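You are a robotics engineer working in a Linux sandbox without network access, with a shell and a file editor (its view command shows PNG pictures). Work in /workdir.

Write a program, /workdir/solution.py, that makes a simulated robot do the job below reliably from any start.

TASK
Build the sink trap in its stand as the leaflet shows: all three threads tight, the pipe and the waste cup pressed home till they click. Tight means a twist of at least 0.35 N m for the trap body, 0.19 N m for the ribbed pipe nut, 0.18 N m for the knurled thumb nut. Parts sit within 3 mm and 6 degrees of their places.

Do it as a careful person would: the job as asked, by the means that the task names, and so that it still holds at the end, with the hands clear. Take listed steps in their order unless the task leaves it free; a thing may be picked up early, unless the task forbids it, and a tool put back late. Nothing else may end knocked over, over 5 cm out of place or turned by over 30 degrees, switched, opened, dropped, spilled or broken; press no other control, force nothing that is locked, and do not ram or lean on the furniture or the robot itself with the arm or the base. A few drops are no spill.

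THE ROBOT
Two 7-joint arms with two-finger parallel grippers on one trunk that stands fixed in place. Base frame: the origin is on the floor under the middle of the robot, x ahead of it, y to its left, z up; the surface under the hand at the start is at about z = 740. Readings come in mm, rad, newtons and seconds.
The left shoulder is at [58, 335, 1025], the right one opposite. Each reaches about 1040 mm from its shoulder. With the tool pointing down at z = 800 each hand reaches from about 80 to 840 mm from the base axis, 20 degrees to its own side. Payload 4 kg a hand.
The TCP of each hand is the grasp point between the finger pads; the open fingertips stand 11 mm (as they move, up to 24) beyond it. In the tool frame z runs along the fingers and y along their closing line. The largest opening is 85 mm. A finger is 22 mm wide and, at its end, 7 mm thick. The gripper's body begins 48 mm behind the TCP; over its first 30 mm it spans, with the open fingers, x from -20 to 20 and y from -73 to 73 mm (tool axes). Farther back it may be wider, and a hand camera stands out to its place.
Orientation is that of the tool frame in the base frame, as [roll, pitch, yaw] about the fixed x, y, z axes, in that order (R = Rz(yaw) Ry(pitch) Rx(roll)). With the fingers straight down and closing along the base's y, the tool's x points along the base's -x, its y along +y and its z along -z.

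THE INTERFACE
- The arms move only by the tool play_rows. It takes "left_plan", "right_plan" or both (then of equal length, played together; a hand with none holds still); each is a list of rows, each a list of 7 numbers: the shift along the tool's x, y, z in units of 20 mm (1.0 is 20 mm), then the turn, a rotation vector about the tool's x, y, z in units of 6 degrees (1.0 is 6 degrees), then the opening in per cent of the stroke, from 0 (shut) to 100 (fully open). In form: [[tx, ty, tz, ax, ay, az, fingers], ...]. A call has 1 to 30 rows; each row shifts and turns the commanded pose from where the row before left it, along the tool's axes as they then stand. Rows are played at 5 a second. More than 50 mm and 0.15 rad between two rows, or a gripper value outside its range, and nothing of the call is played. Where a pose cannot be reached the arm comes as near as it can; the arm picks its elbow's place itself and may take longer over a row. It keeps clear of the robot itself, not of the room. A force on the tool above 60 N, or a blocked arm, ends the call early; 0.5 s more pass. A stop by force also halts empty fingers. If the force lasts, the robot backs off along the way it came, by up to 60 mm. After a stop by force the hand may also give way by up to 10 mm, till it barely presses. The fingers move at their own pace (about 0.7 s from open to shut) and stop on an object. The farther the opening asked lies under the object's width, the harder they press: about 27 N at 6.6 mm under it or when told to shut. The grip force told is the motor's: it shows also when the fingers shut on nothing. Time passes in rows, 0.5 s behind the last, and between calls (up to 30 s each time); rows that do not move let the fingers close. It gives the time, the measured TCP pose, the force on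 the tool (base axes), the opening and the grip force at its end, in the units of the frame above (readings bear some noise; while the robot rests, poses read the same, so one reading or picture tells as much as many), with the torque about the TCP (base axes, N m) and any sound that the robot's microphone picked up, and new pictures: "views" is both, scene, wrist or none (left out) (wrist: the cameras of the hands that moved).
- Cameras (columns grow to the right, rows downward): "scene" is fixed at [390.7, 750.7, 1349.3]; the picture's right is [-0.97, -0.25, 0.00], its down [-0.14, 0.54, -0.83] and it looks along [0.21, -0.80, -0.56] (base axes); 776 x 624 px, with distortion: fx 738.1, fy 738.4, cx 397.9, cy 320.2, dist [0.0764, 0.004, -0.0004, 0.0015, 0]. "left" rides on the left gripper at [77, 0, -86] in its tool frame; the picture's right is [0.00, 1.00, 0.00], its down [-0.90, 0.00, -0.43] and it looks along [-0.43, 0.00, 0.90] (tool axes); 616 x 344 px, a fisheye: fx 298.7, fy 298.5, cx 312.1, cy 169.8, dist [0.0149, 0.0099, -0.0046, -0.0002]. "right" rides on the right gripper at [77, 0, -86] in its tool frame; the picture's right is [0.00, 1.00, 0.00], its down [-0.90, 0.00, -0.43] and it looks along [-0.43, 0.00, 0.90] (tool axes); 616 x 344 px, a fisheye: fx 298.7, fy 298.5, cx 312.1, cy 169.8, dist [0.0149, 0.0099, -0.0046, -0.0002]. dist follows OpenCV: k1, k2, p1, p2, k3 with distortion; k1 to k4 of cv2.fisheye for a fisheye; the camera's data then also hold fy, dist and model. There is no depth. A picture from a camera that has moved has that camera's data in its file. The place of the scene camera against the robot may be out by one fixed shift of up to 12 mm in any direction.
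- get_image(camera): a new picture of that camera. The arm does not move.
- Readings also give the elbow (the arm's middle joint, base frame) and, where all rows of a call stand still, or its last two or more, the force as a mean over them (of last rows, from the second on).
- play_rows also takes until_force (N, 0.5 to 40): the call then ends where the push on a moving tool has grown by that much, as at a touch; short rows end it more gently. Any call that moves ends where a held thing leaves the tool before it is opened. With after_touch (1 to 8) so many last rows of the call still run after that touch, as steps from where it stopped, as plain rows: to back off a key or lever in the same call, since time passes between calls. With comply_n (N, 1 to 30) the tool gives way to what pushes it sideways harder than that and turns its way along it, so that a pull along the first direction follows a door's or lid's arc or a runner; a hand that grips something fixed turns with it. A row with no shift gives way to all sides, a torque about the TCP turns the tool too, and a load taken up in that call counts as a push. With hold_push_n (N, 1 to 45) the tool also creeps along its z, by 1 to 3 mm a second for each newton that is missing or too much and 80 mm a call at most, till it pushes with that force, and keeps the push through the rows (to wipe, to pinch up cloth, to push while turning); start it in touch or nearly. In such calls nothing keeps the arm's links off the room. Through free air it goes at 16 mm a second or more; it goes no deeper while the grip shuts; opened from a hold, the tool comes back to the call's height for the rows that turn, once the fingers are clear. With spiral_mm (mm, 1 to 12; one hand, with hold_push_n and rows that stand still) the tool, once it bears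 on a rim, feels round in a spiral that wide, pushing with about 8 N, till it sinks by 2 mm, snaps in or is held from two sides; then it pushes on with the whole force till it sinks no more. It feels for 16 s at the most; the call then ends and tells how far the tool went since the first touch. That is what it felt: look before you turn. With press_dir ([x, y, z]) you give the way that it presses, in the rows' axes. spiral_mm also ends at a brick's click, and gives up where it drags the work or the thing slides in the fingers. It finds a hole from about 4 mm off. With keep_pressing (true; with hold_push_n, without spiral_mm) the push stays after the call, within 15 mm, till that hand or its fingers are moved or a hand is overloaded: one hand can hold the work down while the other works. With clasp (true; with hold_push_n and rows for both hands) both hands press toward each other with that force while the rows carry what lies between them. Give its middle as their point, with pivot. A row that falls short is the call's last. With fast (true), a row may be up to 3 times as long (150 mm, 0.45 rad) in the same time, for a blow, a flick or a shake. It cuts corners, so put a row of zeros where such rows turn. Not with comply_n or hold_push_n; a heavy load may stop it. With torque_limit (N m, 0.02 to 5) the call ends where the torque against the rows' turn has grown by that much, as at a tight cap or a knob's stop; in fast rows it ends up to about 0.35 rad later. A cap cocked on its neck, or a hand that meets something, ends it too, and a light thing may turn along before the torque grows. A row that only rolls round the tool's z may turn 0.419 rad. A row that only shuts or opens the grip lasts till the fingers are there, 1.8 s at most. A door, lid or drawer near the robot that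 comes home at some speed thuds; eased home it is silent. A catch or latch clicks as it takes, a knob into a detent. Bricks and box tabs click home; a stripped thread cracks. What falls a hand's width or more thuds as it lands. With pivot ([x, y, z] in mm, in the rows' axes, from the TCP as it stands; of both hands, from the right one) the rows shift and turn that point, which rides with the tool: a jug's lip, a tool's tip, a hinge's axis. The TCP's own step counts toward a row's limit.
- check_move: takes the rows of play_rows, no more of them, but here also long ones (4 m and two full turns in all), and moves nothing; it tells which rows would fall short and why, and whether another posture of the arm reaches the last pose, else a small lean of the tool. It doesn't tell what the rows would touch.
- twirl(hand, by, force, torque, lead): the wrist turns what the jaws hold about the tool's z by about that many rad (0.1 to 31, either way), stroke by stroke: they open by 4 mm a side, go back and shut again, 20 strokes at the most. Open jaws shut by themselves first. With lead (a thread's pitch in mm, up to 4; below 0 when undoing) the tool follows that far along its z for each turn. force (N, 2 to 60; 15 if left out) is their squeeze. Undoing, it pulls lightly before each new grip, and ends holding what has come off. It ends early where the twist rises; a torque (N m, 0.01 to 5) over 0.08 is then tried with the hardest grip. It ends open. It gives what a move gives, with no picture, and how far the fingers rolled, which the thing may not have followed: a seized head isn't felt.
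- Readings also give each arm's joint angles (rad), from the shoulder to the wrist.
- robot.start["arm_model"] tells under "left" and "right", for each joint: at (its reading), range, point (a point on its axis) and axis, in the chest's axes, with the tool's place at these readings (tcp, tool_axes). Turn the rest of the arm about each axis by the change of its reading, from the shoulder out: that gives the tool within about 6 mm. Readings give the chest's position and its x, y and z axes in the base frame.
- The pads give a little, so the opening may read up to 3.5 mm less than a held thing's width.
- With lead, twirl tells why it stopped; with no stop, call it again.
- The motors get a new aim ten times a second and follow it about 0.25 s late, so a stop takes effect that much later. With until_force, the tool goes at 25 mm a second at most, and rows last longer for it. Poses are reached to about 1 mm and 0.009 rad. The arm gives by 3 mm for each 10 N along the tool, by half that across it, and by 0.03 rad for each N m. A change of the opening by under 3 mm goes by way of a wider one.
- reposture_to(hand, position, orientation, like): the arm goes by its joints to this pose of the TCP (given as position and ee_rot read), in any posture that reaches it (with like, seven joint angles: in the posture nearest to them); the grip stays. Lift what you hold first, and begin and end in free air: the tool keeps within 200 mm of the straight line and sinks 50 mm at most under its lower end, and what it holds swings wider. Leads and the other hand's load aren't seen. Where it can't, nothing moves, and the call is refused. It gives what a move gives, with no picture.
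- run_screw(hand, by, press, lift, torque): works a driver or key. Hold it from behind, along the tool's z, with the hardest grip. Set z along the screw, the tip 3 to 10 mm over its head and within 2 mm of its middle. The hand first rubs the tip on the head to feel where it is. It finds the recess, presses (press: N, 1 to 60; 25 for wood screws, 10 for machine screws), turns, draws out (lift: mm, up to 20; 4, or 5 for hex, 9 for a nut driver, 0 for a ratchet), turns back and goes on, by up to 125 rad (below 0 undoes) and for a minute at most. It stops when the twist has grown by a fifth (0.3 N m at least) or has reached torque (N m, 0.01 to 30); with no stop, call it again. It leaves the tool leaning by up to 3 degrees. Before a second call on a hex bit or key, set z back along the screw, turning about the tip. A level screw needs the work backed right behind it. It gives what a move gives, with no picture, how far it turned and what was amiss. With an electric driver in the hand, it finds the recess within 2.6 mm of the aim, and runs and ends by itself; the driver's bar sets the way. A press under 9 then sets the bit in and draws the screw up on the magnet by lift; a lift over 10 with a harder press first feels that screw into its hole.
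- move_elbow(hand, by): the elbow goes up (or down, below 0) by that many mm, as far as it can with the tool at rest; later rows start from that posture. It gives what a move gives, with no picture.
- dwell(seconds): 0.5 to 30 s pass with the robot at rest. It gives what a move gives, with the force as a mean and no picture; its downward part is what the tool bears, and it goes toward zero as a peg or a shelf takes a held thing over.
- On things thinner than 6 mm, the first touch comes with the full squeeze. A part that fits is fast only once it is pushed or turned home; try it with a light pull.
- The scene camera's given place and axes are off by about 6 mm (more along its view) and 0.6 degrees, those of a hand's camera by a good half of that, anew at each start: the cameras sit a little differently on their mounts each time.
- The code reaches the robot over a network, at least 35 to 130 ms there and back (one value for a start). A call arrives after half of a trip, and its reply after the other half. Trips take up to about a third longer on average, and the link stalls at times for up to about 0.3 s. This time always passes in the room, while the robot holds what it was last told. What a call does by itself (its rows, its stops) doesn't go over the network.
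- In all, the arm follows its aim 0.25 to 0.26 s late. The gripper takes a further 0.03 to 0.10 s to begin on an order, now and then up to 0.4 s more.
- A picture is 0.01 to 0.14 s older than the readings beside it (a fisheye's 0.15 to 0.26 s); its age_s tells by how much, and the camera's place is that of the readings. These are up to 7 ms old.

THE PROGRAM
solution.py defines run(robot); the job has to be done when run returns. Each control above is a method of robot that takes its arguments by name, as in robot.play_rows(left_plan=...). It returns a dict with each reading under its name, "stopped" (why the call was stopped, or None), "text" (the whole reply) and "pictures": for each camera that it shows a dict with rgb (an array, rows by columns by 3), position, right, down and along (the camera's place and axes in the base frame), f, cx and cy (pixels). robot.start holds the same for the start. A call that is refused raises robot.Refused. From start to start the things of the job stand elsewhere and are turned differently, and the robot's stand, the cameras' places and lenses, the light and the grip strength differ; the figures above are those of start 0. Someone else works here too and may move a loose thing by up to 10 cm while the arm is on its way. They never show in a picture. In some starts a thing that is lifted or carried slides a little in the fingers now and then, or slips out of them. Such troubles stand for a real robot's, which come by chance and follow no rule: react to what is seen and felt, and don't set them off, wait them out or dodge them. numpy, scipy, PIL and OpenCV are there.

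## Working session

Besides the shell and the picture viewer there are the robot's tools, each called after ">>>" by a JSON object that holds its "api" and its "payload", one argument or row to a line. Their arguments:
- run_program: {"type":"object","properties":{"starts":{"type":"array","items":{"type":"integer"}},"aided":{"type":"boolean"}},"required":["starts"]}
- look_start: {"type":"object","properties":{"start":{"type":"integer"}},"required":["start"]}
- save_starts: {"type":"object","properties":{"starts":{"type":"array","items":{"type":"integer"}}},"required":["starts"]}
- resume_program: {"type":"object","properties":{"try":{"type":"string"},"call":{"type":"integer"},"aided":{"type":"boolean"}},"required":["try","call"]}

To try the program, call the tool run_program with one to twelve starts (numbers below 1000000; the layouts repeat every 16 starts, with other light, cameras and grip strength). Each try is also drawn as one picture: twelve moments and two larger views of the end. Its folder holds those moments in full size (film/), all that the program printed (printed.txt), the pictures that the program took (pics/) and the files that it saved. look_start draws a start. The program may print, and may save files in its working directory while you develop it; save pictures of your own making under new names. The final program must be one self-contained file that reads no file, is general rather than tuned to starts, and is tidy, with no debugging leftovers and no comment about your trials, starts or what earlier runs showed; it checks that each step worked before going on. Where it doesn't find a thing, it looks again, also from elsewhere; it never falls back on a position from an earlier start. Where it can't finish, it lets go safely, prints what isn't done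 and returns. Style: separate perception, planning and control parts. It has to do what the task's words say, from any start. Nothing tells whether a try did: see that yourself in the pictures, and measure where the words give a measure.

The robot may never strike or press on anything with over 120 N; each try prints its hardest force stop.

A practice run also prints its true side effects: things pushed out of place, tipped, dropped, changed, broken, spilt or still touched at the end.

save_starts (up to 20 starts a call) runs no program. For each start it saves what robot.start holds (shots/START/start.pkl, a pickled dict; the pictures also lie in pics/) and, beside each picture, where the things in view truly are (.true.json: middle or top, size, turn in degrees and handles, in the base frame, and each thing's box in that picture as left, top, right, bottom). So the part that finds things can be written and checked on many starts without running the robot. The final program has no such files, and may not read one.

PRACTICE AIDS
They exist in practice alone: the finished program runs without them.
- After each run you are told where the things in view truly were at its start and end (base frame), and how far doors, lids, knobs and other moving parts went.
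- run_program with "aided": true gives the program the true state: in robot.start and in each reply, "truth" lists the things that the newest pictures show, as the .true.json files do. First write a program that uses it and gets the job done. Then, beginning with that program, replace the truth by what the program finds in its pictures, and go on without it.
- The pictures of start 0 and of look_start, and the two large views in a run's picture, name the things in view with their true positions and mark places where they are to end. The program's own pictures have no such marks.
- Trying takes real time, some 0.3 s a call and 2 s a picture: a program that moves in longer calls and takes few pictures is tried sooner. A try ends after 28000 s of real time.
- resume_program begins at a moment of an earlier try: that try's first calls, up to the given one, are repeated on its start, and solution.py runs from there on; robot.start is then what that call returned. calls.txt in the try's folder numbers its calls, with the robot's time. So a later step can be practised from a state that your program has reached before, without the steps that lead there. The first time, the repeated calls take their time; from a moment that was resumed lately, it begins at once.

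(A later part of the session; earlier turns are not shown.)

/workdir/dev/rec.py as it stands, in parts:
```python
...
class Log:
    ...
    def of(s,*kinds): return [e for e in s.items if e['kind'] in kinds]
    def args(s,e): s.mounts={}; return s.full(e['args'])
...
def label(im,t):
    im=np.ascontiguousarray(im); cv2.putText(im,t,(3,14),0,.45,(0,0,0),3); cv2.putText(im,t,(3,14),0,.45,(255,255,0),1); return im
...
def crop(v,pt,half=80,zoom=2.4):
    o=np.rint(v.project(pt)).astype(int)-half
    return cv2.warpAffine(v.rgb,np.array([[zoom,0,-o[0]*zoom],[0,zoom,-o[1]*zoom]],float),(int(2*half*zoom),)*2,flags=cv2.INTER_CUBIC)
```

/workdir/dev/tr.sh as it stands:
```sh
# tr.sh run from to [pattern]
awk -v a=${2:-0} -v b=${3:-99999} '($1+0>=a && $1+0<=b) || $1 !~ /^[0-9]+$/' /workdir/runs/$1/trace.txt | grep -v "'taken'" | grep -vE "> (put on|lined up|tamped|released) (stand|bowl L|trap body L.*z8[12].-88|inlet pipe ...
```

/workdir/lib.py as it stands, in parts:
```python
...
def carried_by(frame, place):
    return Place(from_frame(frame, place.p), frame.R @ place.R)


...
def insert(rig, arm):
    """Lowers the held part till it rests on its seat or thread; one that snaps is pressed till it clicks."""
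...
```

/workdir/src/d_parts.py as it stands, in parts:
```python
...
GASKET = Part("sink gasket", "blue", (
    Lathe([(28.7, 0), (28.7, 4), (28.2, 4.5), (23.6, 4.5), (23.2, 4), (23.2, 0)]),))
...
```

```bash
cd /workdir && for s in 29 30 16 24 23 19 17 18 20 25 27 21; do echo "=== $s"; W=150 sh dev/tr.sh 034_start$s 0 9999 "(gripped|in hand|released|  seal|lined up) .*(seal|gasket)" | grep -vE "released (bowl L|inlet|waste)" | sed -E 's/L\([^)]*\) err//' | cut -d' ' -f3- | head -24; done
```

```text
=== 29
#82 gripped bowl seal 26.3 34.3 [-0. 0.3 0.8] [-0.5 -0.4 2.3]
#85 in hand bowl seal [-0.4 -0.5 -0.4] [-0.2 -0.1 -0.] edges 0.65 -> 0.65
#89 > lined up bowl seal  [0.1 0.7 0.2] T(527 66 z836-841 t0 y-105)
#92 > released bowl seal  [0.3 -0.2 0.] T(527 67 z817-821 t0 y-105)
#94 seal bowl seal seated 0.91 [0. 0.4 0.2] t1.0 best 0.91 [0. 0.4 0.2] t1.0
#220 gripped pipe seal 18.0 30.0 [-0. 1.1 0.3] [0. -0.5 -0.1]
#223 in hand pipe seal [0.1 -0.4 0.2] [-0. -0.8 -0.] edges 0.73 -> 0.73
#226 > lined up pipe seal  [0.7 0.3 -0.9] T(528 68 z950-957 t0 y-45)
#232 > released pipe seal  [-1.6 -1.9 -48.] T(530 70 z926-955 t34 y-43)
#234 seal pipe seal seated 0.50 [-1.1 -1.3 0.3] t0.1 best 0.65 [0.6 2. 47.6] t17.0
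#251 seal pipe seal seated 0.49 [-1.4 1.5 -0.2] t0.7 best 0.49 [-1.4 1.5 -0.2] t0.7
#253 seal pipe seal seated 0.51 [-2.7 0.3 -0.2] t0.6 best 0.51 [-2.7 0.3 -0.2] t0.6
#272 seal pipe seal seated 0.38 [-0.6 1.3 -0.2] t0.7 best 0.38 [-0.6 1.3 -0.2] t0.7
#274 seal pipe seal seated 0.46 [-2.1 0.7 -0.2] t0.9 best 0.46 [-2.1 0.7 -0.2] t0.9
#276 seal pipe seal seated 0.37 [-1.2 -1. 0.4] t0.1 best 0.37 [-1.2 -1. 0.4] t0.1
=== 30
#78 gripped bowl seal 26.3 35.0 [0.5 0. 0.2] [-0.4 0.3 2.8]
#81 in hand bowl seal [-0.1 1. -0.2] [-0.1 -0.3 -0.] edges 0.72 -> 0.72
#86 > lined up bowl seal  [-0.1 -0.8 0.] T(528 0 z835-842 t2 y-107)
#91 > released bowl seal  [0.3 -1.7 0.] T(528 1 z817-821 t0 y-107)
#93 seal bowl seal seated 0.86 [-0.2 0.2 0.1] t1.9 best 0.86 [-0.2 0.2 0.1] t1.9
#219 gripped pipe seal 18.1 32.2 [-0.5 -0.1 0.9] [0.1 0.8 1.6]
#222 in hand pipe seal [-0.3 1.1 -0.4] [-0.1 -0.1 -0.] edges 0.83 -> 0.83
#227 > lined up pipe seal  [1.1 -0.6 0.5] T(528 -1 z950-956 t0 y-60)
#230 > released pipe seal  [-0. -0.1 -48.] T(529 -1 z930-950 t19 y-59)
#232 seal pipe seal seated 0.39 [-0.5 -0.1 0.] t1.2 best 0.77 [-0.1 -0. 48.1] t19.0
#247 seal pipe seal seated 0.84 [-0.3 1.1 -0.] t0.6 best 0.84 [-0.3 1.1 -0.] t0.6
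#358 gripped sink gasket 26.8 35.0 [-0.7 0.6 -0.7] [0.5 0.2 0.4]
#361 in hand sink gasket [-0.2 0.8 -0.5] [0.1 -0.2 0.] edges 0.80 -> 0.80
#363 > lined up sink gasket  [0.4 -0.8 0.4] T(529 0 z981-987 t1 y-74)
#366 > released sink gasket  [0.5 1.2 -1.8] T(529 -2 z967-975 t3 y-73)
#385 seal sink gasket seated 0.88 [0.4 -0.1 -0.2] t1.6 best 0.88 [0.4 -0.1 -0.2] t1.6
=== 16
#80 gripped bowl seal 26.7 24.6 [-0.4 -0.5 0.5] [0.9 0.9 -0.5]
#83 in hand bowl seal [-0.1 -0.1 -0.3] [-0.2 1.2 -0.] edges 0.67 -> 0.67
#88 > lined up bowl seal  [0.8 -0.2 -0.5] T(561 1 z835-842 t1 y-106)
#92 > released bowl seal  [0.5 -0.3 -6.] T(561 1 z816-833 t12 y-106)
#94 seal bowl seal seated 0.63 [-0.7 0.5 -0.6] t1.5 best 0.86 [-0.1 -0.3 5.5] t12.8
#104 seal bowl seal seated 0.85 [-0.3 0. -0.2] t1.3 best 0.85 [-0.3 0. -0.2] t1.3
#267 gripped pipe seal 17.8 24.7 [-0.5 0.6 0.4] [-1. 0.2 2.2]
#270 in hand pipe seal [-0.2 0.7 -0.1] [-0. -0.3 -0.] edges 0.85 -> 0.85
#275 > lined up pipe seal  [1.2 -0.2 0.1] T(563 0 z951-957 t0 y-60)
#281 > released pipe seal  [1.1 -1. -48.] T(562 1 z930-950 t17 y-59)
#283 seal pipe seal seated 0.43 [-0.6 -0.6 -0.1] t1.4 best 0.83 [-0.1 -0.2 48.5] t17.0
#300 seal pipe seal seated 0.85 [-0.9 -1.3 -0.] t0.6 best 0.85 [-0.9 -1.3 -0.] t0.6
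#471 gripped sink gasket 27.4 24.1 [-0.8 0.4 -0.9] [0.1 0.5 3.]
#474 in hand sink gasket [0. 0.7 -0.2] [0. -0.2 -0.] edges 0.68 -> 0.68
#479 > lined up sink gasket  [1.2 -0.5 0.3] T(562 0 z982-987 t0 y-60)
#483 > released sink gasket  [22.6 -59.7 79.2] T(541 59 z861-920 t137 y92)
#501 seal sink gasket seated 0.60 [0.3 0.5 -2.8] t3.2 best 0.60 [0.3 0.5 -2.8] t3.2
=== 24
#96 gripped bowl seal 26.4 30.5 [-0.9 0.4 -0.] [0.6 0.3 -0.4]
#99 in hand bowl seal [-0.5 -1.2 -0.5] [0. 0.6 -0.] edges 0.67 -> 0.67
#103 > lined up bowl seal  [1.6 1.2 -0.5] T(588 0 z835-840 t1 y-106)
#109 > released bowl seal  [2.7 2. -7.] T(587 -1 z814-839 t15 y-105)
#111 seal bowl seal seated 0.63 [-1.5 -0.5 -0.4] t1.4 best 0.84 [-1.1 -0.5 5.9] t14.3
#124 seal bowl seal seated 0.88 [0.5 -0.1 0.1] t1.0 best 0.88 [0.5 -0.1 0.1] t1.0
=== 23
#88 gripped bowl seal 26.5 30.5 [-1.3 -0.3 -0.3] [0.5 0.3 0.5]
#91 in hand bowl seal [-0.5 -0.8 -0.7] [-0.1 0.4 -0.] edges 0.80 -> 0.80
#93 > lined up bowl seal  [1.1 0.1 0.1] T(427 -120 z828-834 t1 y-121)
#99 > released bowl seal  [1.9 1.1 -7.] T(426 -121 z808-829 t14 y-123)
#101 seal bowl seal seated 0.70 [-1.3 -0.4 -0.1] t0.5 best 0.84 [-0.9 -0.6 5.9] t12.7
#113 seal bowl seal seated 0.81 [0.7 1.6 -0.4] t1.1 best 0.81 [0.7 1.6 -0.4] t1.1
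#249 gripped pipe seal 17.9 30.8 [-1.1 -1.8 2.5] [0.5 -1.2 2.6]
#252 in hand pipe seal [-0.2 -0.7 -0.1] [0. -0.6 -0.] edges 0.74 -> 0.74
#257 > lined up pipe seal  [0.7 0.7 -0.5] T(428 -119 z943-950 t2 y-60)
#260 > released pipe seal  [0.9 2.4 -48.] T(428 -120 z923-943 t18 y-60)
#262 seal pipe seal seated 0.45 [-1.1 -1.4 0.] t0.9 best 0.82 [-0.3 -0.5 48.7] t17.7
#282 seal pipe seal seated 0.39 [-0.9 -2.1 0.2] t0.4 best 0.81 [-0.4 -0.6 48.7] t16.4
#302 seal pipe seal seated 0.38 [-1. -1.7 0.1] t0.6 best 0.78 [-0.9 -0.2 48.4] t16.3
#317 seal pipe seal seated 0.85 [-1.5 -1.3 0.2] t0.7 best 0.85 [-1.5 -1.3 0.2] t0.7
#461 gripped sink gasket 8.7 30.7 [-1.2 0.2 0.5] [0.1 1.4 0.]
#489 gripped sink gasket 0.0 22.6 [-0.4 -0.3 0.6] [0.7 -0.2 -0.3]
=== 19
#77 gripped bowl seal 26.4 41.6 [0.5 -0.7 0.1] [0.9 -0.5 0.7]
#80 in hand bowl seal [-0. -0.3 -0.4] [-0. -2. -0.] edges 0.79 -> 0.79
#83 > lined up bowl seal  [-0.9 1.1 -0.3] T(396 -4 z827-835 t3 y-120)
#89 > released bowl seal  [-2.6 -0.8 -7.] T(398 -2 z808-831 t15 y-120)
#91 seal bowl seal seated 0.53 [0.9 2.2 -0.3] t0.9 best 0.72 [1.3 2.1 6.1] t14.0
#101 seal bowl seal seated 0.92 [0. 0.2 -0.1] t0.9 best 0.92 [0. 0.2 -0.1] t0.9
#224 gripped pipe seal 17.9 38.7 [-0.8 0.2 -0.6] [-1.2 -0.2 0.3]
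#227 in hand pipe seal [-0.2 -1.2 -0.1] [0. -0.7 -0.] edges 0.64 -> 0.64
#232 > lined up pipe seal  [-1.5 0.8 -2.7] T(395 -2 z944-955 t7 y-45)
#238 > released pipe seal  [-0.9 2. 0.] T(395 -3 z882-888 t0 y-42)
#240 seal pipe seal seated 0.90 [-0.3 -1. 0.1] t0.4 best 0.90 [-0.3 -1. 0.1] t0.4
#360 gripped sink gasket 26.7 42.1 [-0.4 0.1 0.3] [0.1 -0.3 -0.3]
#363 in hand sink gasket [2.5 -1.3 -0.7] [-0.2 1. -0.] edges 0.52 -> 0.74
#365 > lined up sink gasket  [-0.3 2. 1.8] T(394 -3 z972-980 t2 y-45)
=== 17
#104 gripped bowl seal 26.4 22.7 [0.3 -2.2 -1.1] [0.4 -0.1 0.1]
#107 in hand bowl seal [0.1 0.6 0.] [0.1 0.6 0.] edges 0.74 -> 0.74
#112 > lined up bowl seal  [-1.8 -0.1 -0.4] T(546 -1 z836-841 t0 y-134)
#118 > released bowl seal  [-0.4 -0.1 0.] T(545 -1 z817-821 t0 y-136)
#120 seal bowl seal seated 0.93 [-0.5 -0.3 0.] t0.8 best 0.93 [-0.5 -0.3 0.] t0.8
#262 gripped pipe seal 7.3 23.1 [0.2 0.3 0.9] [-0.6 0. 0.4]
=== 18
#158 gripped bowl seal 26.7 37.8 [-0.3 0.3 0.7] [-0.2 0.8 1.8]
#161 in hand bowl seal [0.6 -0. 0.3] [-0.1 0.4 -0.] edges 0.85 -> 0.85
#166 > lined up bowl seal  [1.5 -1. 1.1] T(559 0 z835-840 t0 y-108)
#169 > released bowl seal  [1.1 -0.5 0.] T(559 -1 z817-821 t0 y-109)
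#171 seal bowl seal seated 0.89 [-0.7 -0.3 -0.2] t1.0 best 0.89 [-0.7 -0.3 -0.2] t1.0
#325 gripped pipe seal 17.9 39.2 [-0.4 -0.9 0.8] [-1. 0.3 -0.5]
#328 in hand pipe seal [-0.2 1.2 -0.3] [-0. -0.4 0.] edges 0.82 -> 0.82
#333 > lined up pipe seal  [1.3 -1.1 -1.4] T(560 0 z952-959 t2 y-60)
#337 > released pipe seal  [1.9 -0.7 0.] T(559 0 z889-895 t0 y-68)
#339 seal pipe seal seated 0.89 [-0.6 -0.2 -0.] t0.7 best 0.89 [-0.6 -0.2 -0.] t0.7
#459 gripped sink gasket 26.7 37.8 [0. -0.6 0.3] [-0.4 -1. -0.4]
#462 in hand sink gasket [-0. 0.9 -0.3] [-0.1 -0.3 -0.] edges 0.73 -> 0.73
#467 > lined up sink gasket  [1.4 -0.1 -0.1] T(561 0 z982-988 t1 y-60)
=== 20
#170 gripped bowl seal 26.3 43.2 [-0.2 -0.3 0.4] [0. 0.1 0.1]
#173 in hand bowl seal [-0.1 1.1 -0.] [0.1 1.3 0.] edges 0.59 -> 0.59
#178 > lined up bowl seal  [-0.7 -0.3 -1.4] T(561 -1 z835-845 t4 y-107)
#183 > released bowl seal  [0.1 0.4 -8.] T(560 -2 z816-837 t15 y-106)
#185 seal bowl seal seated 0.53 [-1.6 -1.2 0.4] t0.9 best 0.71 [-1. -1.9 6.9] t13.9
#195 seal bowl seal seated 0.85 [-0.3 -0.1 -0.1] t1.7 best 0.85 [-0.3 -0.1 -0.1] t1.7
#321 gripped pipe seal 17.9 43.4 [0.7 0.6 0.3] [-0.2 -0.4 1.7]
#324 in hand pipe seal [0. 0.7 0.1] [0. -0.5 -0.] edges 0.74 -> 0.74
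#325 > lined up pipe seal  [-0.7 -0.6 -0.7] T(561 -1 z950-958 t2 y-61)
#330 > released pipe seal  [-0.9 0.3 -48.] T(561 -2 z929-951 t25 y-63)
#332 seal pipe seal seated 0.47 [-0.5 -1.2 -0.1] t0.8 best 0.61 [0.6 -1.7 48.7] t16.5
#350 seal pipe seal seated 0.38 [-1.2 0.5 0.2] t0.6 best 0.57 [0.5 -1.2 48.6] t17.1
#369 seal pipe seal seated 0.34 [-1.2 0.3 0.] t0.7 best 0.70 [-0.1 0. 46.9] t23.5
#387 seal pipe seal seated 0.39 [0.1 -0.4 -0.2] t1.1 best 0.73 [0.4 -0.1 47.1] t23.5
#403 seal pipe seal seated 0.41 [-2.3 0.4 0.3] t0.1 best 0.46 [0.5 -3. 47.4] t18.3
#405 seal pipe seal seated 0.49 [0.7 1.3 -0.2] t0.5 best 0.49 [0.7 1.3 -0.2] t0.5
#407 seal pipe seal seated 0.45 [-0.4 1.3 0.2] t0.2 best 0.64 [0.2 -2.5 48.1] t15.2
#421 seal pipe seal seated 0.38 [-1.1 0.3 0.1] t0.1 best 0.51 [0.2 -2.6 47.6] t17.3
#442 seal pipe seal seated 0.46 [0.3 -0.3 -0.1] t0.9 best 0.46 [0.3 -0.3 -0.1] t0.9
#444 seal pipe seal seated 0.51 [0.4 0. -0.1] t1.1 best 0.51 [0.4 0. -0.1] t1.1
=== 25
#84 gripped bowl seal 26.2 37.3 [-1.3 1.3 0.3] [-0.5 0.5 3.2]
#87 in hand bowl seal [-0.5 0. -0.6] [0. 3.1 0.] edges 0.67 -> 0.67
#92 > lined up bowl seal  [1. -1. -0.6] T(560 -45 z834-842 t3 y-106)
#95 > released bowl seal  [1.5 0.4 -7.] T(559 -46 z817-835 t14 y-105)
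#97 seal bowl seal seated 0.66 [-1.4 -1.4 -0.] t0.8 best 0.83 [-1. -1.4 6.2] t12.2
#109 seal bowl seal seated 0.89 [-0. 0.1 -0.4] t1.2 best 0.89 [-0. 0.1 -0.4] t1.2
#243 gripped pipe seal 18.4 38.1 [0.5 -0.1 -0.] [-0.2 -0.6 2.1]
#246 in hand pipe seal [-0.3 1.1 -0.3] [-0.1 -0.6 -0.] edges 0.80 -> 0.80
#251 > lined up pipe seal  [0.7 -0.8 0.5] T(560 -45 z950-956 t0 y-60)
#254 > released pipe seal  [0.7 0. -48.] T(560 -45 z928-952 t22 y-60)
#256 seal pipe seal seated 0.47 [-0.6 0.1 -0.] t1.2 best 0.77 [-0.3 -0.2 47.8] t20.9
#275 seal pipe seal seated 0.87 [-0.3 -0.2 0.] t0.5 best 0.87 [-0.3 -0.2 0.] t0.5
#393 gripped sink gasket 26.9 36.9 [0.2 -0.6 -1.3] [0.8 -0.2 1.1]
#396 in hand sink gasket [-0.2 0.9 -0.4] [-0.2 0. -0.] edges 0.80 -> 0.80
#400 > lined up sink gasket  [0.5 -0.8 0.4] T(560 -44 z981-988 t2 y-60)
#404 > released sink gasket  [0.4 -0.7 -0.8] T(560 -44 z967-972 t0 y-60)
#419 seal sink gasket seated 0.89 [0.2 -0.3 -0.5] t1.4 best 0.89 [0.2 -0.3 -0.5] t1.4
=== 27
#61 gripped bowl seal 26.5 23.7 [1.3 -0.1 1.] [-0.5 0.2 1.8]
#64 in hand bowl seal [0.3 -0.5 0.1] [0. -1.2 0.] edges 0.75 -> 0.75
#69 > lined up bowl seal  [-0.7 0.7 -1.2] T(526 17 z836-842 t2 y-106)
#74 > released bowl seal  [0.8 0.8 0.] T(525 17 z817-821 t0 y-108)
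#76 seal bowl seal seated 0.91 [-0.7 -0.3 -0.3] t1.0 best 0.91 [-0.7 -0.3 -0.3] t1.0
#197 gripped pipe seal 18.0 25.0 [0.4 0.1 0.3] [-0.8 -0.5 0.6]
#200 in hand pipe seal [0.4 -0.8 0.5] [-0. -0.4 0.] edges 0.81 -> 0.81
#205 > lined up pipe seal  [-0.6 0.5 -0.1] T(526 18 z951-958 t1 y-60)
#208 > released pipe seal  [-0.5 1.3 0.] T(526 17 z889-895 t0 y-67)
#210 seal pipe seal seated 0.87 [-0.2 -0.2 -0.2] t0.3 best 0.87 [-0.2 -0.2 -0.2] t0.3
#309 gripped sink gasket 26.8 23.7 [-0.1 0.6 0.6] [-0.4 0. 2.2]
#312 in hand sink gasket [-0.3 -0.3 -0.4] [-0. -3.9 -0.] edges 0.63 -> 0.63
#314 > lined up sink gasket  [-0.3 0.1 -0.7] T(525 18 z978-992 t7 y-75)
#317 > released sink gasket  [-1.1 3.2 -1.8] T(526 15 z967-976 t4 y-76)
#337 seal sink gasket seated 0.90 [-0.4 0.3 -0.3] t1.1 best 0.90 [-0.4 0.3 -0.3] t1.1
=== 21
#102 gripped bowl seal 26.1 22.2 [0.2 0.1 0.6] [-0.8 0.4 0.8]
#105 in hand bowl seal [-2.6 0.2 0.4] [-0. 3.1 -0.] edges 0.51 -> 0.58
#110 > lined up bowl seal  [-1.6 1.3 -0.5] T(427 42 z827-836 t3 y-87)
#115 > released bowl seal  [-2. 0.2 -7.] T(427 42 z807-832 t15 y-87)
#117 seal bowl seal seated 0.77 [0.1 0.1 4.6] t5.1 best 0.77 [0.1 0.1 4.6] t5.1
#126 seal bowl seal seated 0.64 [0.4 -0.8 0.4] t0.4 best 0.81 [0.7 -0.7 6.4] t12.7
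#141 seal bowl seal seated 0.86 [0. 0.9 0.4] t1.3 best 0.86 [0. 0.9 0.4] t1.3
#288 gripped pipe seal 17.7 22.1 [0.5 -0.1 0.6] [0.1 -0.4 2.]
#291 in hand pipe seal [-0.4 1.2 -0.3] [-0. 0.4 -0.] edges 0.73 -> 0.73
#296 > lined up pipe seal  [0.4 -0.8 0.3] T(426 44 z944-950 t1 y-46)
#302 > released pipe seal  [-0.2 -0.6 -48.] T(426 44 z922-945 t20 y-49)
#304 seal pipe seal seated 0.35 [-0.6 -1.2 -0.1] t0.7 best 0.78 [-0.4 -0.4 47.4] t17.2
#324 seal pipe seal seated 0.90 [-0.2 -0.2 0.] t0.2 best 0.90 [-0.2 -0.2 0.] t0.2
#438 gripped sink gasket 27.5 20.7 [-0.4 -0.3 -0.1] [0. -0.5 -0.5]
#441 in hand sink gasket [-0.3 0.7 -0.3] [0.1 0.2 0.] edges 0.67 -> 0.67
#442 > lined up sink gasket  [-0.4 -0.5 -0.3] T(425 43 z975-980 t1 y-45)
#445 > released sink gasket  [-2.1 -0.4 -1.8] T(427 43 z960-969 t4 y-51)
#465 seal sink gasket seated 0.87 [0.1 -0.8 0.4] t0.9 best 0.87 [0.1 -0.8 0.4] t0.9
```

```bash
cd /workdir && ls runs | tr '\n' ' '; grep -il "wall\|pinch" runs/0[012]*/solution.py | head -20; ls w dev
```

```text
002_start1 003_start5 004_start5 005_start11 006_start11 007_start11 008_start5 009_start15 010_start11 011_start11 012_start11 013_start11 014_start11 015_start11 016_start11 017_start11 018_start11 019_start11 020_start11 021_start11 022_start11 023_start11 024_start11 025_start11 026_start11 027_start11 028_start11 029_start11 030_start11 031_start0 031_start2 031_start3 031_start6 032_start6 033_start0 033_start11 033_start3 033_start7 034_start16 034_start17 034_start18 034_start19 034_start20 034_start21 034_start23 034_start24 034_start25 034_start27 034_start29 034_start30 runs/009_start15/solution.py
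dev:
base.py
build.sh
cam.py
col.py
data.py
e1.py
e10.py
e11.py
e12.py
e13.py
e14.py
e15.py
e16.py
e17.py
e18.py
e19.py
e2.py
e20.py
e21.py
e22.py
e23.py
e24.py
e25.py
e26.py
e27.py
e28.py
e3.py
e4.py
e5.py
e6.py
e7.py
e8.py
e9.py
ed.py
fake.py
handgeo.py
hooks.py
mont.py
pr.sh
rec.py
room.py
shape.py
tr.sh

w:
a.png
all0.png
all1.png
b.png
e1.py
e2.py
e3.py
e4.py
e5.py
e6.py
e7.py
k1.py
k2.py
lay.png
lay.py
m.png
o.png
o1
o2
prof
r1.py
r2.py
s1.py
s2.py
s3.py
s4.py
s5.py
sets.py
t1.py
t2.py
t3.py
t4.py
t5.py
t6.py
t7.py
tab.py
top.txt
```

```bash
cd /workdir && cat > w/r1.py <<'EOF'
import sys; sys.path.insert(0,'/workdir/dev')
from rec import *
ims=[]
for s in (16,18,19,25,27,21):
    L=Log(f'034_start{s}')
    for e in L.of('find_in_hand'):
        v,part,hold=L.args(e)
        if part is GASKET:
            ims.append(label(crop(v,carried_by(v.tool,hold).p,110,1.9),f'{s}'))
cv2.imwrite('w/r1.png',cv2.cvtColor(np.vstack([np.hstack(ims[:3]),np.hstack(ims[3:6])]),cv2.COLOR_RGB2BGR))
EOF
python3 w/r1.py
```

```text
(no output)
```

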